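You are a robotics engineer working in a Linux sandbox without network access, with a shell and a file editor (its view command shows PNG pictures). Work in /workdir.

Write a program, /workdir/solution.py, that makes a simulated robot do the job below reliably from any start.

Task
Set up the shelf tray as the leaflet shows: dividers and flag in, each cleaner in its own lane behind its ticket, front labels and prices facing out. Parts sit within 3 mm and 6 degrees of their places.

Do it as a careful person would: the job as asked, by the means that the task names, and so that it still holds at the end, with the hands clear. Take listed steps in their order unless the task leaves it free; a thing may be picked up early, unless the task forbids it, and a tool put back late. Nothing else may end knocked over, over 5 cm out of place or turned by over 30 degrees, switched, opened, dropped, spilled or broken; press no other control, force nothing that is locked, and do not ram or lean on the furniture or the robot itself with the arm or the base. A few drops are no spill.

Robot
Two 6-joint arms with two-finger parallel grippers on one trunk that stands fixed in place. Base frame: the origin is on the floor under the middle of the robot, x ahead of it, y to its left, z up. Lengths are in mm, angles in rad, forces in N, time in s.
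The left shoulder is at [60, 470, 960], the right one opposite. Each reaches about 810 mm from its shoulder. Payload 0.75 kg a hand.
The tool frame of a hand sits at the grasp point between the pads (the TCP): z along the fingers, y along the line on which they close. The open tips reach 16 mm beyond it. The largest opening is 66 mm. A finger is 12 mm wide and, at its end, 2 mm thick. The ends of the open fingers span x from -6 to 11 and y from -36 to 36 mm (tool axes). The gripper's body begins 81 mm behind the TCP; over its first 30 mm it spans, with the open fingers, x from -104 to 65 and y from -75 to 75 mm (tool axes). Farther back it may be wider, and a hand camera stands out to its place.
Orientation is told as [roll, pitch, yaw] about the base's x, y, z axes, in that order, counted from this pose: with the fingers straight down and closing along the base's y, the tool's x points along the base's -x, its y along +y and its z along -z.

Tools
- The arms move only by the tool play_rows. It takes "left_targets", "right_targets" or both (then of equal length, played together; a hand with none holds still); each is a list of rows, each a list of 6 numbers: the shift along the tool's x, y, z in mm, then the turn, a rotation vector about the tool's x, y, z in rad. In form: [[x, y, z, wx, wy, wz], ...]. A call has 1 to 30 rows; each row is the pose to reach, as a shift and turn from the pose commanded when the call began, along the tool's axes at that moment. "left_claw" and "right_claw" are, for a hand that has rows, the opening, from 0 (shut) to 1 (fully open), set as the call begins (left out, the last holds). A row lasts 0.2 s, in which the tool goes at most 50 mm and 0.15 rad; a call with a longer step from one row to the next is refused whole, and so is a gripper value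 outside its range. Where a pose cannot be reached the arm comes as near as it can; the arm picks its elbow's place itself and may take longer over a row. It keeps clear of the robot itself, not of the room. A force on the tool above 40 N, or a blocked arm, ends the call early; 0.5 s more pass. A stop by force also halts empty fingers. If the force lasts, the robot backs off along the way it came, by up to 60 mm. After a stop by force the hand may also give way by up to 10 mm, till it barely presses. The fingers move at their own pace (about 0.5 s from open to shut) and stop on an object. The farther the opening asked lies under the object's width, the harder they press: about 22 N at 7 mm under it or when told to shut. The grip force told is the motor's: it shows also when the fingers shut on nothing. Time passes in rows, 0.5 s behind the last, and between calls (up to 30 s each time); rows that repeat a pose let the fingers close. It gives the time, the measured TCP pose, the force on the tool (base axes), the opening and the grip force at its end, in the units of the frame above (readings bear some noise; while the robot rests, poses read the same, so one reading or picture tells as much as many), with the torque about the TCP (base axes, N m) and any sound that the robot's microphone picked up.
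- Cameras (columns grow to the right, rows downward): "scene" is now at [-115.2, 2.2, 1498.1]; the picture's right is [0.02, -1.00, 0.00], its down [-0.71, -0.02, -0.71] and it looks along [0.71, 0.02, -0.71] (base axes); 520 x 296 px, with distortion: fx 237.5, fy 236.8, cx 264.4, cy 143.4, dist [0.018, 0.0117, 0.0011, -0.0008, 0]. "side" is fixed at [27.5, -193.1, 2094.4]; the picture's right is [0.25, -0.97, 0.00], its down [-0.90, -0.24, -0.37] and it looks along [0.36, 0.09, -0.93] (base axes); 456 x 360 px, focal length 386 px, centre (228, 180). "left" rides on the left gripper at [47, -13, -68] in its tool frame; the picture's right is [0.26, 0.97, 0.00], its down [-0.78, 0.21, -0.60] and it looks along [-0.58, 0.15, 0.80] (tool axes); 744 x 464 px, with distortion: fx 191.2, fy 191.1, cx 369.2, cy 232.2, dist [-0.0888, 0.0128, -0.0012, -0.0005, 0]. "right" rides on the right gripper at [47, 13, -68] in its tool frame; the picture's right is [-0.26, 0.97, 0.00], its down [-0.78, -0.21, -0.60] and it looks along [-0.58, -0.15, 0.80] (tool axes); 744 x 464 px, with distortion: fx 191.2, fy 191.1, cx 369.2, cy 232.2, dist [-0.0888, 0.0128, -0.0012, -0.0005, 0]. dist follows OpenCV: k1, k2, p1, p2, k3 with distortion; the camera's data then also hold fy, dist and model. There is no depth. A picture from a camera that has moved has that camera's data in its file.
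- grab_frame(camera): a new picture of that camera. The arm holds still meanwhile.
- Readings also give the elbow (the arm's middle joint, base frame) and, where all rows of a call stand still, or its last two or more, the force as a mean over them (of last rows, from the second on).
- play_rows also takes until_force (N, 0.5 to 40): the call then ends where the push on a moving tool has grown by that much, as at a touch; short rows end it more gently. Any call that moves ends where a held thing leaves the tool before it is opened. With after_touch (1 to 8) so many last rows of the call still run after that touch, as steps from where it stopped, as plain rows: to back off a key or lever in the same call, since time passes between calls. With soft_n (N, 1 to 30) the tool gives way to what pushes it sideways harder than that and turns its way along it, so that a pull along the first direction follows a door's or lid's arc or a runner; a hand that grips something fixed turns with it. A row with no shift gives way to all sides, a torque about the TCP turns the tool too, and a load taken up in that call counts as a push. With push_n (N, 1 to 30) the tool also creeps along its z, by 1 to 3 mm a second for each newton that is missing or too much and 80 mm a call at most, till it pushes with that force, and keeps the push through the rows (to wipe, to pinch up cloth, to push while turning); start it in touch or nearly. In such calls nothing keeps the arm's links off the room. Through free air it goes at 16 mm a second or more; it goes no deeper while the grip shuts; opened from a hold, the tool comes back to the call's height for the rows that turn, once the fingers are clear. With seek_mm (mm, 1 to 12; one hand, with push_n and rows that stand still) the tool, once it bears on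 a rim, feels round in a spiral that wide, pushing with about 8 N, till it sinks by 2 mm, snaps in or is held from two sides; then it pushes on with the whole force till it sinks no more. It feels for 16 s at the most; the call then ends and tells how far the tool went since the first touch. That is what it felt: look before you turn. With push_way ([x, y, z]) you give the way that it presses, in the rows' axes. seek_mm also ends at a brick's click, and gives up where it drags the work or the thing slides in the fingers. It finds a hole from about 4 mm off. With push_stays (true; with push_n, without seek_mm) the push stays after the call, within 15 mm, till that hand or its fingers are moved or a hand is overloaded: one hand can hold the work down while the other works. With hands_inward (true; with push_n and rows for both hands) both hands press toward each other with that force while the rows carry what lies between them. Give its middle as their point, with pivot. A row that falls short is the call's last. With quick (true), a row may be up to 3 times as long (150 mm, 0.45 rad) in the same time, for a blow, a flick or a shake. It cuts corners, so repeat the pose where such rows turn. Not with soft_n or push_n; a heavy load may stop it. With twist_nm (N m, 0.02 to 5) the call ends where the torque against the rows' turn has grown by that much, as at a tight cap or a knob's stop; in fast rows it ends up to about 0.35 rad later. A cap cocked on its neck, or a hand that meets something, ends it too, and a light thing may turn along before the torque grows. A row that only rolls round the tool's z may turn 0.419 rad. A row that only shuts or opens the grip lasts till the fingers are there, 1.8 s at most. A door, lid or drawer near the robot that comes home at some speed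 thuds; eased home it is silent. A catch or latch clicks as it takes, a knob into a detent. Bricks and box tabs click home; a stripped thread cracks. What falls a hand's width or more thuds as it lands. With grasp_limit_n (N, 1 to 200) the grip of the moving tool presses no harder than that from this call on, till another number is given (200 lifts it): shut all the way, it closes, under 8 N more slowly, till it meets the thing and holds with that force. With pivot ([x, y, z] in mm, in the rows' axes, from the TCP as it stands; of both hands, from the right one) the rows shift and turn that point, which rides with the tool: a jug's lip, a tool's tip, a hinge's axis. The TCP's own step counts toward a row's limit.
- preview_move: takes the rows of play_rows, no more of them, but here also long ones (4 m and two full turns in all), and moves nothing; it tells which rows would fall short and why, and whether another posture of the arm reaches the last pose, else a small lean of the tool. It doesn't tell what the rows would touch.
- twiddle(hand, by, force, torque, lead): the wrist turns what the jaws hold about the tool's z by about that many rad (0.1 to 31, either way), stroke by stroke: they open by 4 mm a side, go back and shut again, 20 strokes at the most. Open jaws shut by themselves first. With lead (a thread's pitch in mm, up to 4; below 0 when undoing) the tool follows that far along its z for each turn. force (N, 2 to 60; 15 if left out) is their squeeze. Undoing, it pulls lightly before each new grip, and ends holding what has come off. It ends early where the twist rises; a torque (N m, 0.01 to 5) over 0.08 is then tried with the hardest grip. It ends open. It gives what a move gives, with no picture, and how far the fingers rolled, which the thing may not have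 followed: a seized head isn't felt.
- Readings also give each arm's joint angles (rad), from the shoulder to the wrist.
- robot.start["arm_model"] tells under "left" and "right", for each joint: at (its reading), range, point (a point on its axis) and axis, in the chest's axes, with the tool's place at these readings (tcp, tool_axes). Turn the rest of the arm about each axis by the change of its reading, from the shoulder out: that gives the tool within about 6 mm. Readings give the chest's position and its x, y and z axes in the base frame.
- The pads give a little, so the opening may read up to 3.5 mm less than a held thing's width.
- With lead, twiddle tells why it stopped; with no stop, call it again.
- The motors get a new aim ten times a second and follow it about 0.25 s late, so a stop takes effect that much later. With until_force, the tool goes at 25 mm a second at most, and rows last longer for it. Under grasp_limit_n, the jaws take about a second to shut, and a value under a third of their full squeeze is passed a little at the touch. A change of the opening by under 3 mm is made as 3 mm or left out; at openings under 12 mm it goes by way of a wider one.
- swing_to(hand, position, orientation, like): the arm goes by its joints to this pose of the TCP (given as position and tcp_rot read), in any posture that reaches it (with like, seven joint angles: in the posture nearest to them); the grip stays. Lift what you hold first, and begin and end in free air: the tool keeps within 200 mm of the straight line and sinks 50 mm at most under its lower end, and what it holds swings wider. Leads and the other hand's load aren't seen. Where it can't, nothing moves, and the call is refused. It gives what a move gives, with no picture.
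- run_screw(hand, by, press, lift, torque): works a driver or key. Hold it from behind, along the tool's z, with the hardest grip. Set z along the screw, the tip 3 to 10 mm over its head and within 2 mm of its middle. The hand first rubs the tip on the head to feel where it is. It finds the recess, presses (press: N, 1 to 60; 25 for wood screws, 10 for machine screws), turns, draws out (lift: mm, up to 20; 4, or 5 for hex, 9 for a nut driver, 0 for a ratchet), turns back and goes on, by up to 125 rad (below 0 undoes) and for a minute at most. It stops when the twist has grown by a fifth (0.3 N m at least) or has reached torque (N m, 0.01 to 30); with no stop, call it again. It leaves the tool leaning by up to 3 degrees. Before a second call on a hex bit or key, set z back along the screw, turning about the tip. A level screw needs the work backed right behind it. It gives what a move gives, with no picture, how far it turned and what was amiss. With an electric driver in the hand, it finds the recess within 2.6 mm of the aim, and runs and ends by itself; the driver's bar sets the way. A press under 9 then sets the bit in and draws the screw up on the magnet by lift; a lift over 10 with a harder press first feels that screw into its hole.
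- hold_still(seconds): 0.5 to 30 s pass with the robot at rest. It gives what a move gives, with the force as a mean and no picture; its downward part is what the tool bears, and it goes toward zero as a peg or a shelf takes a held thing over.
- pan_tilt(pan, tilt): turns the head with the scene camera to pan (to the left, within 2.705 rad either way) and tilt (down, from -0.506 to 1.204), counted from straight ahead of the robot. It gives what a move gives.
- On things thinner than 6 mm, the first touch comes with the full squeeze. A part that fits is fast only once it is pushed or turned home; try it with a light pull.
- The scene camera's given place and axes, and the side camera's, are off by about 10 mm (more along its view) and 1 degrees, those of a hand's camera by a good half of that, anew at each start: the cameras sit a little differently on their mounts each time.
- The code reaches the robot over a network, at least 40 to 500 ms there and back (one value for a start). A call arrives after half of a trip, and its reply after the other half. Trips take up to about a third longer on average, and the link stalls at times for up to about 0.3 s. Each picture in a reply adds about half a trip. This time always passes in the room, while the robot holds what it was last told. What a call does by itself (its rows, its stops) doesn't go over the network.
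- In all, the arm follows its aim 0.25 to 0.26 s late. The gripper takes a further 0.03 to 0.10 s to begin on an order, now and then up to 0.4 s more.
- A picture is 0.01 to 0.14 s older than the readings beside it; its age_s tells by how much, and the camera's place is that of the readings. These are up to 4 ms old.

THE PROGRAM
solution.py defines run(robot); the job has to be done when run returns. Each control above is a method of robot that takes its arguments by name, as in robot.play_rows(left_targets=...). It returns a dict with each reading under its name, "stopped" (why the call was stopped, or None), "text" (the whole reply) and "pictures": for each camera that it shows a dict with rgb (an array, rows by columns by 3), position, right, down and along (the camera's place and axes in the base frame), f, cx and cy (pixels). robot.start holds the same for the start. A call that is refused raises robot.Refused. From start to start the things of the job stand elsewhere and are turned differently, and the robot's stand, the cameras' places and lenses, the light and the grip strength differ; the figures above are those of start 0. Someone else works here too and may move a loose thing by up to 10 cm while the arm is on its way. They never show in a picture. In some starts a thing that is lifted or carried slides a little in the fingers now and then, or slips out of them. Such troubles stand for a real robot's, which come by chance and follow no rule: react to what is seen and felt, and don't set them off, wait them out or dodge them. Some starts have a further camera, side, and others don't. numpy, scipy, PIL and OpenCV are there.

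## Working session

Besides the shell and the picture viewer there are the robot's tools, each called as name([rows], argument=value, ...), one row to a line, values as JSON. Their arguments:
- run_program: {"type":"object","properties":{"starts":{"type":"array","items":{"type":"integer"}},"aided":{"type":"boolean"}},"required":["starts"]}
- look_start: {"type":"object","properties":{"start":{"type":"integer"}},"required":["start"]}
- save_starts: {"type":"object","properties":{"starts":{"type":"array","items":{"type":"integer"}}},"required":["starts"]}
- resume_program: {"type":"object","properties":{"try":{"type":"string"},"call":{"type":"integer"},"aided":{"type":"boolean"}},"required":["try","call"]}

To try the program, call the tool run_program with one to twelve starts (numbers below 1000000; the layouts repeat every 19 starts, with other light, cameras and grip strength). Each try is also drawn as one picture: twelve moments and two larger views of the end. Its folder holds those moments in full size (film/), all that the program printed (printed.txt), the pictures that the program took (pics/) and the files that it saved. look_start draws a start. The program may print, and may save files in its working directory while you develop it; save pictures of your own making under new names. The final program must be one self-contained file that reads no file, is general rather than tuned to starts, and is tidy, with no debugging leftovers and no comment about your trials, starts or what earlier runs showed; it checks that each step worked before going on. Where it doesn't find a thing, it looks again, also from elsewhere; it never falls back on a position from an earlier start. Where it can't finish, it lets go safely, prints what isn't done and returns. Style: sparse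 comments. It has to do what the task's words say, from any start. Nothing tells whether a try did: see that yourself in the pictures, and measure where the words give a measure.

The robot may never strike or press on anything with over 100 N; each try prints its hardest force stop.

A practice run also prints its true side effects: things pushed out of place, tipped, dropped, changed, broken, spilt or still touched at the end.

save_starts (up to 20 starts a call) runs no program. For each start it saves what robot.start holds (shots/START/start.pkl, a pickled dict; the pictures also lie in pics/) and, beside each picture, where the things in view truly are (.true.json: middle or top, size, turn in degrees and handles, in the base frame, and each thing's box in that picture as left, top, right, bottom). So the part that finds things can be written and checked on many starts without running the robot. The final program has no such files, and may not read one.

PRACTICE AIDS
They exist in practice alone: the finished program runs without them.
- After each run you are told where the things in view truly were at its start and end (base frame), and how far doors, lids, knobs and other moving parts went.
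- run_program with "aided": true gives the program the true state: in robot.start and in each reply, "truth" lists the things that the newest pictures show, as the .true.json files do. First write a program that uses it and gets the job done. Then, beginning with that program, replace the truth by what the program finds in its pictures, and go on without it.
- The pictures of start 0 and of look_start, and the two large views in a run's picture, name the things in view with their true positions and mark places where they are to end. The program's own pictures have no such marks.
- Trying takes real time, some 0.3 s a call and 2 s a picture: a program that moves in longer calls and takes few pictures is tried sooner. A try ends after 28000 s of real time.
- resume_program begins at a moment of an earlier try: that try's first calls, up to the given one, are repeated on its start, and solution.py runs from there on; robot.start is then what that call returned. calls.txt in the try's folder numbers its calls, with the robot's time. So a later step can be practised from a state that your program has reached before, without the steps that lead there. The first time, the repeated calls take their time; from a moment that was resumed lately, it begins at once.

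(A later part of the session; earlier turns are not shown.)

```bash
cd /workdir && cat src/f_search.py src/g_arm.py
```

```text
# ---------------------------------------------------------------- search

def probes(root, bodies, toward, pitch):
    """Points of some bodies that face a direction, in the root's axes, and their colours."""
    poses = [inv(root.pose()) @ body.pose() for body in bodies]
    P = np.vstack([put(T, body.shape.corners) for T, body in zip(poses, bodies)])
    eye, across = P.mean(0) + 3000 * unit(toward), np.linalg.svd(toward[None])[2][1:]
    flat = (P - P.mean(0)) @ across.T
    u, v = np.meshgrid(*(np.arange(a + pitch / 2, b, pitch) for a, b in zip(flat.min(0), flat.max(0))))
    rays = unit(P.mean(0) + np.c_[u.ravel(), v.ravel()] @ across - eye)
    depth, colour = np.full(len(rays), np.inf), np.full((len(rays), 3), np.nan)
    for T, body in zip(poses, bodies):
        t, piece = body.shape.cast(put(inv(T), eye), rays @ T[:3, :3])
        first = t < depth
        depth[first], colour[first] = t[first], body.shape.colours[piece[first]]
    seen = np.isfinite(colour[:, 0])
    return eye + rays[seen] * depth[seen, None], colour[seen]


def search(shots, groups, middle, reach, yaws, cell, count):
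    """Upright poses at which groups of (points, colour, rival colour, weight) look more like colour than rival."""
    pad = int(max(norm(points[:, :2]).max() for points, *_ in groups) / cell) + 2
    nx, ny = (int(2 * r / cell) + 1 for r in reach)
    x, y = (m - r + cell * np.arange(-pad, n + pad) for m, r, n in zip(middle, reach, (nx, ny)))
    total, layers, masks = np.zeros((len(yaws), nx, ny), np.float32), {}, [shot.blind() for shot in shots]
    for points, colour, rival, weight in groups:
        wanted, votes = tone(np.array([colour, rival], np.float32)), {}
        for point in points:
            level = round(point[2] / 6) * 6
            if level not in layers:
                P = np.stack(np.broadcast_arrays(x[:, None], y, middle[2] + level), -1).reshape(-1, 3)
                pixels = [shot.pixel(P).reshape(len(x), len(y), 2) for shot in shots]
                layers[level] = [(tone(shot.read(uv)), shot.inside(uv, 0) & (shot.read(uv, mask) == 0))
                                 for shot, uv, mask in zip(shots, pixels, masks)]
            if level not in votes:
                votes[level] = sum(free * (np.exp(-unlike(seen, wanted[0]) ** 2 / 2) - np.exp(-unlike(seen, wanted[1]) ** 2 / 2))
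                                   for seen, free in layers[level]).astype(np.float32) * (weight / len(points) / len(shots))
            for layer, (i, j) in zip(total, pad + np.rint((turn(2, yaws) @ point)[:, :2] / cell).astype(int)):
                layer += votes[level][i:i + nx, j:j + ny]
    best, found = total.max(0), []
    for _ in range(count):
        i, j = np.unravel_index(best.argmax(), best.shape)
        found.append((best[i, j], upright(x[i + pad], y[j + pad], middle[2], yaws[total[:, i, j].argmax()])))
        best[np.hypot(x[pad:-pad, None] - x[i + pad], y[pad:-pad] - y[j + pad]) < 30] = -9
    return found


def by_colour(points, colours, most=40):
    groups = []
    for colour in np.unique(colours, axis=0):
        P = points[(colours == colour).all(1)]
        groups.append((P[RNG.permutation(len(P))[:most]], colour, TABLE, np.sqrt(len(P))))
    return [(P, colour, rival, weight / sum(g[3] for g in groups)) for P, colour, rival, weight in groups]


def read_label(shot, bottle):
    """Evidence that a bottle is truly turned by 0, 2, 4 ... 358 degrees more than believed, from its print."""
    half, (low, high), ground, marks = PRINT[bottle.name]
    A, Z = np.meshgrid(np.arange(0, 360, 2.), np.arange(low, high, 2.))
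    wanted = np.tile(np.float32(ground), A.shape + (1,))
    for a, b, bottom, top, colour in marks:
        wanted[((A - a) % 360 <= b - a) & (Z >= bottom) & (Z < top)] = colour
    P, beside = (put(bottle.pose(), surface(CLEANERS[bottle.name]['rows'], rad(A + d), Z).reshape(-1, 3)) for d in (0, 2))
    sight, uv = shot.camera.pose()[:3, 3] - P, shot.pixel(P)
    face = (unit(np.cross(beside - P, bottle.pose()[:3, 2])) * unit(sight)).sum(1)
    seen = np.flatnonzero((face > .25) & shot.inside(uv) & (np.abs((A.ravel() + 90) % 180 - 90) <= half))
    w = np.zeros(len(P))
    if len(seen):
        seen = seen[shot.cast(P[seen])[0] > norm(sight[seen]) - 6]
        w[seen] = 2 * norm(beside - P)[seen] * face[seen] * (shot.f[0] / norm(sight[seen])) ** 2
    if w.sum() < 60:
        return np.zeros(180)
    w, blur = w.reshape(A.shape + (1,)), max(1., norm(sight[seen]).mean() / shot.f[0] * .55)

    def detail(image):
        mean = [gaussian_filter(x, (8, 20, 0), mode=('nearest', 'wrap', 'nearest')) for x in (image * w, w)]
        rest = (image - mean[0] / (mean[1] + 1e-9)) * (1, 1.5, 1.5)
        return rest / np.sqrt((w * rest ** 2).sum() + 1e-4 * w.sum())

    picture = detail(tone(shot.read(uv.reshape(A.shape + (2,)))))
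    wanted = tone(gaussian_filter(wanted, (blur, 2 * blur, 0), mode=('nearest', 'wrap', 'nearest')))
    match = np.zeros(180)
    for k in range(180) if half == 90 else (0, 90):
        match[k] = (w * picture * detail(np.roll(wanted, k, 1))).sum()
    return -min(w.sum() / 25, 30) * np.log(1 - np.clip(match, 0, .9) ** 2)


# ---------------------------------------------------------------- arms

OPEN, PINCH, WANDER, SEATED = 66., np.array([3.5, 0, 8]), spread(.8, .25), spread((.3, .3, .1), .4)
FINGERS, HAND = {s: Shape(finger_pieces(s)) for s in (-1, 1)}, Shape(hand_pieces())
FINGER_SKIN, HAND_SKIN = {s: shape.skin(9) for s, shape in FINGERS.items()}, HAND.skin(18)
BALLS = np.array([(0, 0, -5, 38), (0, 35, -45, 35), (0, -35, -45, 35), (0, 50, -93, 42), (0, -50, -93, 42),
                  (45, 0, -85, 35), (-70, 0, -108, 48), (0, 0, -150, 45)], float)


class Stuck(Exception):
    pass


def reading(reply, side):
    roll, pitch, yaw = reply[side + '_tcp_rot']
    return frame(reply[side + '_position'], turn(2, yaw) @ turn(1, pitch) @ turn(0, roll) @ DOWN)


def finger_skin(gap):
    return np.vstack([P + (0, s * gap / 2, 0) for s, P in FINGER_SKIN.items()])


def strides(T):
    """Length of each step of a path of poses, with a turn counted at 300 mm a radian."""
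    D = np.diff(T, axis=-3)
    return np.maximum(norm(D[..., :3, 3]), 212 * np.sqrt((D[..., :3, :3] ** 2).sum((-1, -2))))


class Arm(Node):
    """The true tool frame: the motors' reading with offsets of the joints and the tool, and a wander that fades."""

    def __init__(self, belief, robot, side):
        super().__init__(belief, None, np.zeros(18), np.r_[rad([1.3, 1.1, 1.1, 2.5, 1.6, 3]), spread((2, 2, 2.5), .3), WANDER])
        self.robot, self.side, self.held, self.calibrated, self.memo = robot, side, None, False, (None, None, None)
        self.note(robot.start)
        self.aim, self.sag, self.play = self.q, np.zeros(6), rad([.55, 1.1, .85, .7, .45, .85])
        self.mount = inv(reading(robot.start, side)) @ told_pose(robot.start['pictures'][side])
        self.camera = Node(belief, self, self.mount, spread((4.6, 3.1, 5.8), .45))

    def note(self, reply):
        self.bow, self.gap = -1 if reply[self.side + '_joint angles'][5] < 0 else 1, reply[self.side + '_finger_gap']
        self.q = joints(self.side, reading(reply, self.side), self.bow)

    def offset(self):
        return step(self.state[6:12] + self.state[12:])

    def tool(self, q):
        return chain(self.side, q + self.state[:6])[-1] @ self.offset()

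    def angles(self, T, bow=None):
        return joints(self.side, T @ inv(self.offset()), self.bow if bow is None else bow) - self.state[:6]

    def pose(self):
        if self.memo[0] is not self.state or self.memo[1] is not self.q:
            self.memo = self.state, self.q, self.tool(self.q)
        return self.memo[2]

    def jacobian(self):
        J, own = np.zeros((6, len(self.belief.P))), adjoint(self.pose())
        screws = [adjoint(T)[:, 3 + axis] for T, axis in zip(chain(self.side, self.q + self.state[:6]), AXES)]
        J[:, self.part] = np.hstack([np.transpose(screws), own, own])
        return J

    def nudge(self, x):
        self.state = self.state + x

    def fade(self, travel):
        keep, i = np.exp(-travel / 300), np.arange(self.part.stop - 6, self.part.stop)
        P = self.belief.P
        P[i] *= keep
        P[:, i] *= keep
        P[i, i] += (1 - keep ** 2) * WANDER ** 2
        self.state = self.state * np.r_[np.ones(12), np.full(6, keep)]

    def balls(self, q):
        """Centres and radii of balls that cover the arm and what it holds."""
        frames, own = chain(self.side, q + self.state[:6]), BALLS
        if self.held:
            own = np.vstack([own, np.c_[put(self.held.state, self.held.balls[:, :3]), self.held.balls[:, 3]]])
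        links = [put(frames[k], np.outer(np.linspace(.2, 1, 5), LINKS[k])) for k in (2, 1)]
        return np.concatenate([put(frames[-1], own[:, :3])] + links, -2), np.r_[own[:, 3], np.full(10, 45.)]

    def fingers(self, parent, T):
        return [Body(None, 'finger', shape, parent, T @ frame((0, s * self.gap / 2, 0))) for s, shape in FINGERS.items()]

    def send(self, aims, **options):
        start = inv(chain(self.side, self.aim)[-1])
        options[self.side + '_targets'] = [unstep(start @ T).tolist() for T in chain(self.side, aims)[-1]]
        reply = self.robot.play_rows(**options)
        self.note(reply)
        whole = not reply['stopped'] and not any('out of reach' in key for key in reply)
        self.aim = aims[-1] if whole else self.q
        return whole

    def grip(self, opening):
        self.send(np.tile(self.aim, (3, 1)), **{self.side + '_claw': float(opening) / OPEN})

    def follow(self, Q, speed, touching=False, **options):
        """Follows closely spaced joint angles, leading each joint by the lag that its friction gives it."""
        before, lead, aims = self.q, self.aim - self.q, [self.aim]
        side_before = np.clip(2 * (lead - self.sag) / self.play, -1, 1)
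        for a, b in zip(np.vstack([before, Q]), Q):
            lead = np.clip(lead + 25 * (b - a), self.sag - self.play / 2, self.sag + self.play / 2)
            aims.append(b + lead)
        run = np.r_[0, np.cumsum(strides(chain(self.side, np.array(aims))[-1]) + 1e-6)]
        calls = int(run[-1] / speed / 24) + 1
        n = int(run[-1] / speed / calls) + 3
        pace = np.cumsum(np.minimum(np.minimum(np.arange(1, n + 1), np.arange(n, 0, -1)), 3))
        whole = True
        for call in range(calls):
            at = (call + np.r_[pace / pace[-1], 1]) * run[-1] / calls
            whole = whole and self.send(np.transpose([np.interp(at, run, a) for a in np.transpose(aims)]), **options)
        travel = strides(self.tool(np.vstack([before, Q]))).sum()
        self.fade(travel + 4)
        if whole and not touching:
            self.learn(2 * (lead - self.sag) / self.play, side_before, self.q - before, travel < 60)
        return whole

    def learn(self, side, side_before, moved, short):
        """Updates the middle and the width of each joint's dead band from the lag that is left."""
        lag, driven = self.aim - self.q, np.abs(side) > .99
        miss = (lag - self.sag) * side - self.play / 2
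        slid = driven & ((moved * side > rad(.05)) | (not short))
        turned = driven & short & (side * side_before < -.6)
        self.play = np.clip(self.play + np.where(turned, np.where(slid, .5 * miss, np.maximum(miss, 0)), 0), rad(.15), rad(2.2))
        self.sag = np.where(slid, lag - side * self.play / 2, np.clip(self.sag, lag - self.play / 2, lag + self.play / 2))

    def line(self, start, end, n):
        d = unstep(inv(start) @ end)
        return self.angles(np.array([start @ step(d * t) for t in np.arange(1, n + 1) / n]))

    def glide(self, T, speed=8, touching=False):
        """Moves the tool straight to T, or as far as the joints allow."""
        Q = self.line(self.pose(), T, int(strides(np.array([self.pose(), T]))[0] / 3) + 6)
        fine = np.cumprod((slack(Q) > -.08) & (np.abs(np.diff(np.vstack([self.q, Q]), axis=0)).max(1) < .3)).astype(bool)
        return bool(fine.any()) and self.follow(Q[fine], speed, touching) and fine.all()


# ---------------------------------------------------------------- routes

class Room:
    """Distance to the nearest thing, up to 60 mm, on a grid. Each thing counts as solid down to the table."""
    CELL, LOW, SIZE = 4., np.array([100., -840, TABLE_Z]), np.array([170, 420, 100])

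    def __init__(self, bodies):
        height = np.zeros(self.SIZE[:2], np.float32)
        hulls = [(put(body.pose(), P) - self.LOW) / self.CELL for body in bodies for P in body.shape.hulls]
        for P in sorted(hulls, key=lambda P: P[:, 2].max()):
            outline = cv2.convexHull(np.rint(P[:, 1::-1] * 16).astype(np.int32))
            cv2.fillConvexPoly(height, outline, float(P[:, 2].max()), cv2.LINE_8, 4)
        flat = np.array([np.minimum(cv2.distanceTransform((height < level - .3).astype(np.uint8), cv2.DIST_L2, 3), 15) ** 2
                         for level in range(self.SIZE[2])], np.uint8).reshape(self.SIZE[2], -1)
        self.squares = flat.copy()
        for k in range(1, 15):
            np.minimum(self.squares[k:], np.minimum(flat[:-k], 255 - k * k) + np.uint8(k * k), out=self.squares[k:])

    def gaps(self, P):
        i = np.clip(((P - self.LOW) / self.CELL + .5).astype(np.int32), 0, self.SIZE - 1)
        return self.squares[i[..., 2], i[..., 0] * self.SIZE[1] + i[..., 1]]

    def clearance(self, arm, Q, points, others=()):
        """How far an arm in the postures Q, with the given points on its tool, is from things and from some balls."""
        centres, radii = arm.balls(Q)
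        gap = np.minimum(np.sqrt(self.gaps(put(arm.tool(Q), points)).min(-1), dtype=float) * self.CELL,
                         np.sqrt(self.gaps(centres[..., -10:-5, :]).min(-1), dtype=float) * self.CELL - 30)
        for there, size in others:
            apart_ = norm(centres[..., None, :] - there) - radii[:, None] - size
            gap = np.minimum(gap, apart_.min((-1, -2)) - 10)
        return gap


def level(arm, Q):
    """Postures with the same wrist points in which the held thing is upright."""
    T = arm.tool(Q)
    up = T[..., :3, :3] @ arm.held.state[:3, 2]
    axis, cos = np.cross(up, UP), up[..., 2]
    K = np.cross(np.eye(3), axis[..., None, :])
    R = (np.eye(3) + K + K @ K / (1.001 + cos[..., None, None])) @ T[..., :3, :3]
    levelled = arm.angles(frame(T[..., :3, 3] + (R[..., 2] - T[..., :3, 2]) * LINKS[5, 2], R)) - Q
    t = np.linspace(0, 1, Q.shape[-2])[:, None]
    return Q + levelled - (1 - t) * levelled[..., :1, :] - t * levelled[..., -1:, :]


def route(arm, goal, bow, room, points, others):
    """Joint angles along a cheap way to a tool pose, with a leg up, aside and up at either end. None if there is none."""
    def price(Q):
        fine = (slack(Q, .2 if bow == arm.bow else 0).min(-1) > -.06) & (np.abs(np.diff(Q, axis=-2)).max((-1, -2)) < .5)
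        Q = np.nan_to_num(Q)
        gap, length = room.clearance(arm, Q, points, others), strides(arm.tool(Q))
        cost = (length * (1 + (np.maximum(32 - gap[..., 1:], 0) / 7) ** 2)).sum(-1)
        return np.where(fine & (gap.min(-1) > least), cost, np.inf)

    def legs(T, bow, at_random):
        back = -unit(unit((T[:3, 3] - SHOULDER[arm.side]) * (1, 1, 0)) + (1, 0, 0))
        moves = [(up * UP, away * back, more * UP) for up, away, more in [
            (0, 0, 0), (25, 0, 0), (60, 0, 0), (110, 0, 0), (180, 0, 0), (0, 70, 0), (0, 140, 0), (25, 70, 0), (60, 70, 0),
            (110, 70, 0), (110, 140, 0), (180, 140, 0), (0, 70, 70), (12, 100, 130), (25, 140, 70), (60, 140, 110)]]
        if at_random:
            moves = [(120 * up ** 3 * UP, 200 * away * turn(2, 4 * (way - .5)) @ back, 200 * more * UP)
                     for up, away, way, more in RNG.random((90, 4))]
        Q = arm.angles(shifted(T, np.clip(np.arange(25)[:, None] / 8 - np.arange(3), 0, 1) @ np.array(moves)), bow)
        cost = price(Q)
        keep = np.flatnonzero(np.isfinite(cost))[:16]
        return Q[keep], cost[keep]

    def across(a, b, n):
        Q = a[:, None] + np.linspace(0, 1, n)[:, None] * (b - a)[:, None]
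        return level(arm, Q) if arm.held else Q

    ends = np.array([arm.q, arm.angles(goal, bow)])
    if slack(ends[1]) < -.06:
        return None
    least = min(9, room.clearance(arm, ends, points, others).min() - 2.5)
    for attempt in range(5):
        (A, out), (B, home) = legs(arm.pose(), arm.bow, attempt), legs(goal, bow, attempt)
        i, j = (k.ravel() for k in np.indices((len(A), len(B))))
        bound = out[i] + home[j] + strides(arm.tool(np.stack([A[i, -1], B[j, -1]], 1)))[:, 0]
        best, way = np.inf, None
        for batch in np.array_split(np.argsort(bound), len(bound) // 16 + 1):
            if not len(batch) or bound[batch[0]] > best:
                break
            middles = across(A[i[batch], -1], B[j[batch], -1], 40)
            cost = price(middles) + out[i[batch]] + home[j[batch]]
            k = cost.argmin()
            if cost[k] < best:
                best, way = cost[k], np.vstack([A[i[batch[k]], 1:], middles[k], B[j[batch[k]], ::-1]])
        if way is not None:
            return way
    return None
```

```bash
cd /workdir && cat src/h_world.py src/i_plan.py
```

```text
# ---------------------------------------------------------------- what is known of the room

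class Part(Body):
    """A thing that goes into the tray, with the ways to hold it."""

    def __init__(self, belief, kind, name, pieces, points, azimuths, tilts, liked, width, opening, depth):
        super().__init__(belief, name, Shape(pieces))
        self.kind, self.width, self.opening, self.depth, self.skin = kind, width, opening, depth, self.shape.skin(12)
        self.facing = np.zeros(180)
        rows = [(p, a, t, r) for p in points for a in azimuths for t in tilts for r in (0, 180) if t or not r]
        T = np.array([frame(p, attitude(*rad([a, t, r]))) @ frame(-PINCH) for p, a, t, r in rows])
        cost = np.array([((t - liked) / 25) ** 2 + r / 180 * (.4 if kind == 'bottle' else 2) + norm(np.subtract(p, points[0])) / 25
                         for p, a, t, r in rows])
        fits = [self.shape.distance(put(G, finger_skin(width + 3)), 9).min() > -1
                and self.shape.distance(put(G, HAND_SKIN), 9).min() > 5 for G in T]
        bows = (1, -1) if kind == 'flag' else (1,)
        self.grasps, self.bows = np.concatenate([T[fits]] * len(bows)), np.repeat(bows, sum(fits))
        self.costs = np.tile(cost[fits], len(bows)) + 2 * (self.bows < 0)
        size = self.shape.high - self.shape.low
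        long = size.argmax()
        radius = norm(np.delete(size, long)) / 2
        self.balls = np.c_[self.shape.middle + np.outer(np.linspace(-.4, .4, 5) * size[long], np.eye(3)[long]), np.full(5, radius)]
        self.foot = box(*zip(self.shape.low[:2], self.shape.high[:2]), (0,), None)[0] * (.15 if kind == 'flag' else 1)

    def away(self, grasps):
        """Where the open hand waits before it takes hold, relative to the grasp."""
        if self.kind == 'flag':
            return -70 * unit(grasps[..., :3, 2] * (1, 1, 0)) + 10 * UP
        return np.broadcast_to(48 * UP, grasps.shape[:-2] + (3,))


def divider(belief):
    return Part(belief, 'divider', 'divider', divider_pieces(), [(0, 0, 48), (-25, 0, 48)], (0, 180), (0, 15, 25, 35, 45, 55),
                30, 3, 28, BACK_Z - FLOOR_Z)


def ticket(belief):
    return Part(belief, 'ticket', 'ticket', ticket_pieces(WHITE), [(0, y, 36) for y in (0, -8, 8, -16, 16)], (90, -90),
                range(0, 55, 6), 15, 3, 22, FRONT_Z - FLOOR_Z)


def flag(belief):
    return Part(belief, 'flag', 'flag', flag_pieces(), [(0, 0, z) for z in (125, 105, 145, 85)], (0, 90, -90),
                range(40, 91, 5), 65, 9, 40, SOCKET_Z - FLOOR_Z)


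def bottle(belief, name):
    low, _, radius, _, y = CLEANERS[name]['cap']
    part = Part(belief, 'bottle', name, bottle_pieces(CLEANERS[name]), [(0, y, low + 8.5)], range(0, 360, 15),
                (0, 20, 35, 48, 60), 15, 2 * radius - 1, 52, 68)
    part.need = .4 if name == 'toilet cleaner' else .5
    return part


class World:
    def __init__(self, robot):
        self.robot, self.belief = robot, Belief()
        belief = self.belief
        self.left, self.right = self.arms = [Arm(belief, robot, side) for side in ('left', 'right')]
        self.head = Node(belief, None, np.eye(4), np.zeros(6))
        self.eye = Node(belief, self.head, np.eye(4), spread((9, 9, 15), 1.1))
        self.lenses = itertools.cycle([Node(belief, None, np.eye(4), np.zeros(6)) for _ in range(8)])
        self.tray, self.holder, self.carton = (Body(belief, name, Shape(pieces)) for name, pieces in (
            ('tray', tray_pieces()), ('holder', holder_pieces()), ('carton', carton_pieces())))
        self.holder.need = self.carton.need = .43
        self.dividers, self.tickets = [divider(belief) for _ in SLOTS], [ticket(belief) for _ in LANES]
        self.flag, self.bottles = flag(belief), [bottle(belief, name) for name in CLEANERS for _ in range(2)]
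        seats = DIVIDER_SEATS + TICKET_SEATS + [(0, 0)]
        for part, (x, y) in zip(self.dividers + self.tickets + [self.flag], seats):
            part.reset(self.holder, frame((x, y, 8)), SEATED)
        self.known, self.barred, self.rooms = [], [], []

    def other(self, arm):
        return self.right if arm is self.left else self.left

    def group(self, body):
        return [body] + [part for part in self.dividers + self.tickets + [self.flag] + self.bottles if part.parent is body]

    def bar(self, T, x, y, height):
        """Keeps the arms out of a box."""
        body = Body(None, 'barred', Shape([box(x, y, (0, height), UNSEEN)]), None, T)
        self.barred.append(body)
        return body

    def room(self, without=None):
        bodies = [body for body in self.known + self.barred if body is not without and body.parent not in self.arms]
        corners = np.array([put(body.pose(), [body.shape.low, body.shape.high]) for body in bodies])
        for listed, then, room in self.rooms:
            if listed == bodies and np.abs(then - corners).max() < 3:
                return room
        self.rooms = [(bodies, corners, Room(bodies))] + self.rooms[:1]
        return self.rooms[0][2]

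    def shoot(self, arm=None):
        """A picture whose camera pose stays in the filter for the next few pictures."""
        name = arm.side if arm else 'scene'
        picture = self.robot.grab_frame(camera=name)['pictures'][name]
        if arm:
            arm.q = joints(arm.side, told_pose(picture) @ inv(arm.mount), arm.bow)
        else:
            self.head.state = told_pose(picture)
        lens = next(self.lenses)
        lens.reset(arm.camera if arm else self.eye, np.eye(4))
        lens.pass_to(None)
        shot = Shot(picture, lens, self.known)
        shot.raw = picture['rgb']
        for each in self.arms:
            shot.hands += each.fingers(lens, inv(each.camera.state)) if each is arm else each.fingers(None, each.pose()) + [
                Body(None, 'hand', HAND, None, each.pose())]
        return shot

    def calibrate(self, arm, shots):
        """Finds the hand camera's mount from the open fingers, which stay put and dark in all pictures."""
        picture = self.robot.start['pictures'][arm.side]
        shot = Shot({**picture, 'rgb': np.max([picture['rgb']] + [shot.raw for shot in shots], 0)}, arm.camera, [])
        shot.hands = arm.fingers(arm, np.eye(4))
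        quality = fit(shot, arm, shot.hands, need=.55)
        for shot in shots:
            shot.hands[:2] = arm.fingers(shot.camera, inv(arm.camera.state))
        return quality is not None and quality >= .55

    def match(self, shot, body):
        """Fits a body with its load. True if it is found where it is believed, None if it is out of sight."""
        quality = fit(shot, body, [part for part in self.group(body) if part in self.known], body.need)
        return None if quality is None else quality >= body.need

    def put_at(self, body, parent, T, shot, mm, deg):
        """Believes that body stands upright near T, as seen in shot."""
        body.reset(shot.camera, inv(shot.camera.pose()) @ T, spread((mm, mm, 20), (3, 3, deg)), frame(body.shape.middle))
        body.pass_to(parent)
        body.pin(body.state, spread((1e3, 1e3, .3), (.1, .1, 1e3)))

    def clues(self, body, shot, middle):
        if body in self.bottles:
            return by_colour(*probes(body, [body], np.array([-.1, 0, 1]), 4), 16)
        if body is self.carton:
            groups = [(np.array([(-89.7, y, z) for y in np.linspace(-170, 170, 18) for z in (8, 28)]), CARD, TABLE, 1)]
        else:
            groups = by_colour(*probes(body, self.group(body), shot.camera.pose()[:3, 3] - middle, 5))
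        low, high = body.shape.low - 18, body.shape.high + 18
        around = [(low[0], y, 0) for y in np.linspace(low[1], high[1], 14)]
        around += [(x, y, 0) for x in np.linspace(low[0], 0, 4) for y in (low[1], high[1])]
        return groups + [(np.array(around), TABLE, CARD if body is self.carton else GREY, .5)]

    def hunt(self, shots, body, parent, middle, reach, count=6):
        """Searches the pictures for a body and keeps the pose that its outlines bear out best."""
        is_bottle = body in self.bottles
        yaws = rad(np.arange(0, 360, 15) if is_bottle else np.arange(-24, 25, 3))
        found = search(shots, self.clues(body, shots[0], middle), middle, reach, yaws, 3 if is_bottle else 5, count)
        poses = [T @ upright(0, 0, 0, half) for _, T in found if self.vacant(body, T)
                 for half in ((0, np.pi) if is_bottle and body.name == 'floor cleaner' else (0,))]
        group, before = self.group(body), (self.belief.save(), self.belief.P.copy(), body.parent)
        new = [part for part in group if part not in self.known]
        self.known += new
        best, kept = 0, before
        for T in poses:
            self.put_at(body, parent, T, shots[0], *((5, 12) if is_bottle else (12, 4)))
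            if max([fit(shot, body, group, body.need) or 0 for shot in shots]) >= body.need:
                score = sum(q - body.need + .12 for q in (fit(shot, body, group, 2) for shot in shots) if q is not None)
                if score > best:
                    best, kept = score, (self.belief.save(), self.belief.P.copy(), parent)
            self.belief.load(before[0])
            self.belief.P = before[1].copy()
            if best > .3 * len(shots):
                break
        self.belief.load(kept[0])
        self.belief.P, body.parent = kept[1:]
        if not best:
            self.known[:] = [part for part in self.known if part not in new]
        elif is_bottle:
            body.facing[:] = 0
            for shot in shots:
                self.face(shot, body)
        return best > 0

    def vacant(self, body, T):
        others = [part for part in self.known if part is not body and (part in self.bottles) == (body in self.bottles)
                  and part.parent is not body]
        return all(norm(T[:2, 3] - part.pose()[:2, 3]) > (35 if body in self.bottles else 100) for part in others)

    def sure(self, part):
        """Whether the print has shown which way a bottle faces."""
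        rivals = np.abs(wrap(rad(2. * (np.arange(180) - part.facing.argmax())))) > .4
        return part.facing.max() - part.facing[rivals].max() > 3

    def face(self, shot, part):
        """Turns the believed pose of a bottle to agree with its print. True once that is beyond doubt."""
        part.facing = .6 * part.facing + read_label(shot, part)
        k, is_round = part.facing.argmax(), part.name == 'bleach'
        if self.sure(part) and (k or is_round):
            part.facing = np.roll(part.facing, -k)
            part.loosen(spread(0, (0, 0, 10)) if is_round else spread((1, 3, 0), (0, 0, 1)))
            part.state = part.state @ upright(0, 0, 0, rad(2. * k))
            part.pin(part.state, spread(1e3, (1e3, 1e3, 1.5)))
        return self.sure(part)


# ---------------------------------------------------------------- planning

HOME = {'left': frame((225, 520, 1210), attitude(rad(10), rad(25))), 'right': frame((225, -520, 1210), attitude(rad(-10), rad(25)))}
HOP = 5.


class Place:
    def __init__(self, anchor, T, cost=0.):
        self.anchor, self.T, self.cost = anchor, T, cost

    def pose(self, height=0.):
        return shifted(self.anchor.pose() @ self.T, height * UP)


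class Planner(World):
    def rise(self, part, anchor):
        """How far above its place a part is clear of what stands round it."""
        return 48 if anchor is self.carton else part.depth + (10 if part.kind == 'bottle' else 24)

    def effort(self, arm, part, places, grasps, bows):
        """Cost of holding a part at each place by each grasp, and the wrist's roll there."""
        poses = np.array([place.pose() for place in places])
        T = poses[:, None] @ grasps
        rises = np.array([self.rise(part, place.anchor) for place in places])[:, None, None] * UP
        Q = [arm.angles(shifted(T, d), bows) for d in (0, rises, part.away(grasps) @ np.swapaxes(poses[:, :3, :3], 1, 2))]
        free = np.min([slack(q) for q in Q], 0)
        free[np.abs(Q[1] - Q[0]).max(-1) > 1.2] = -1
        cost, points = np.full(free.shape, np.inf), np.vstack([HAND_SKIN, finger_skin(part.opening)])
        for row, q, left in zip(cost, Q[0], free):
            gap = self.room(part).clearance(arm, q[left > 0], points)
            row[left > 0] = np.where(gap > 3, (np.maximum(.35 - left[left > 0], 0) / .17) ** 2 + (np.maximum(20 - gap, 0) / 7) ** 2, np.inf)
        return cost, Q[0][..., 5]

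    def stands(self, part):
        """Free places where a part can wait for another grasp."""
        others = [body for body in self.known if body is not part]
        if part.kind != 'bottle':
            spots = {'divider': [(0, y) for y in SLOTS], 'ticket': [(POCKET_X, y) for y in LANES], 'flag': []}[part.kind]
            places = [Place(self.tray, upright(x, y, FLOOR_Z)) for x, y in spots]
            return [place for place in places if all(norm(place.pose()[:3, 3] - body.pose()[:3, 3]) > 20
                                                     for body in others if body is not self.tray)]
        spots = [(self.tray, x, y, FLOOR_Z) for x in (-31, -12) for y in LANES]
        spots += [(self.carton, x, y, 4) for x in (-35, 0) for y in (110, 55, 0, -55, -110)]
        found, skin = [], part.skin[part.skin[:, 2] > 9]
        for anchor, x, y, z in spots:
            places = [Place(anchor, upright(x, y, z, yaw)) for yaw in rad(np.arange(0, 360, 30))]
            P = put(np.array([place.pose(8) for place in places]), skin).reshape(-1, 3)
            gaps = np.min([body.shape.distance(put(inv(body.pose()), P), 14) for body in others], 0).reshape(12, -1).min(1)
            for place, gap in zip(places, gaps):
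                place.cost = ((14 - gap) / 6) ** 2
            found.append([place for place, gap in zip(places, gaps) if gap > 4.5])
        boxed = sorted(found[8:], key=lambda places: -sum(4 - place.cost for place in places))
        return sum(found[:8] + boxed[:2], [])

    def hops(self, part, start, end):
        """Cost of each move from the start places to the end places by each grasp."""
        swing = np.abs(start[1][:, None] - end[1]) * (part.grasps[:, 2, 2] > -.99)
        return np.where(swing < 2.9, start[0][:, None] + end[0] + part.costs + HOP, np.inf)

    def plan(self, part, goal):
        """The arm, the grasp and the place of the next move, and the cost that remains from each place."""
        here = [self.effort(arm, part, [Place(part.parent, part.state)], part.grasps, part.bows) for arm in self.arms]
        for places in ([goal], None):
            places = places or [goal] + self.stands(part)
            there = [self.effort(arm, part, places, part.grasps, part.bows) for arm in self.arms]
            between = np.min([self.hops(part, each, each).min(-1) for each in there], 0)
            left, own = np.r_[0, np.full(len(places) - 1, np.inf)], np.array([place.cost for place in places])
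            for _ in range(3):
                left[1:] = ((between + left).min(1) + own)[1:]
            total = np.array([self.hops(part, a, b)[0] for a, b in zip(here, there)]) + left[:, None]
            if total.min() < 2.4 * HOP:
                break
        if not np.isfinite(total.min()):
            raise Stuck('no grasp reaches both the part and its place')
        a, p, g = np.unravel_index(total.argmin(), total.shape)
        return self.arms[a], g, places[p], dict(zip(places, left))

    def choose(self, arm, part, place, left):
        """The best place for a part as it really sits in the hand."""
        grasp = inv(part.state)[None]
        if self.effort(arm, part, [place], grasp, arm.bow)[0].min() < 14:
            return place
        places = list(left) + (self.stands(part) if len(left) == 1 else [])
        costs = self.effort(arm, part, places, grasp, arm.bow)[0][:, 0] + [min(left.get(each, 20), 40) for each in places]
        return places[costs.argmin()] if np.isfinite(costs.min()) else place

    def viewpoint(self, arm, targets, hidden, others, distance, tilt, used=(), azimuth=None):
        """A free tool pose from which the hand camera sees many of the target points; None if there is none."""
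        a, t, r, d = (x.ravel() for x in np.meshgrid(np.arange(-120, 121, 15), (5, 20, 35, 50, 65, 80), (0, 180),
                                                      distance * np.array([.8, 1, 1.25, 1.6, 2.1])))
        R, middle = attitude(rad(a), rad(t), rad(r)), targets.mean(0)
        sight = R @ unit(np.array([-.17, 0, 1]))
        eyes = middle - d[:, None] * sight
        T = frame(eyes - R @ arm.camera.state[:3, 3], R)
        Q = arm.angles(T, 1)
        i = np.flatnonzero(slack(Q) > .1)
        gap = self.room().clearance(arm, Q[i], np.vstack([HAND_SKIN, finger_skin(OPEN)]), others)
        i, gap = i[gap > 22], gap[gap > 22]
        if not len(i):
            return None
        rays = unit(eyes[i, None] - targets)
        clear = self.room(hidden).gaps(targets[:, None] + rays[:, :, None] * np.arange(10, 130, 4.)[:, None]).min(-1) > 0
        for centres, radii in others[:1]:
            to = centres - targets[:, None]
            along = np.clip(np.einsum('ntk,tbk->ntb', rays, to), 0, d[i, None, None])
            clear &= (norm(to - along[..., None] * rays[:, :, None]) > .6 * radii).all(-1)
        score = (4 * clear.mean(1) - 2 * np.abs(np.log(d[i] / distance)) - ((t[i] - tilt) / 35) ** 2 - r[i] / 150
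                 - np.maximum(40 - gap, 0) / 30 - .12 * norm(Q[i] - arm.q) - (a[i] / 130) ** 2)
        if azimuth is not None:
            score -= ((a[i] - azimuth) / 30) ** 2
        for pose in used:
            score -= 3 * np.exp(-(norm(T[i, :3, 3] - pose[:3, 3]) / 90) ** 2)
        return T[i[score.argmax()]]
```

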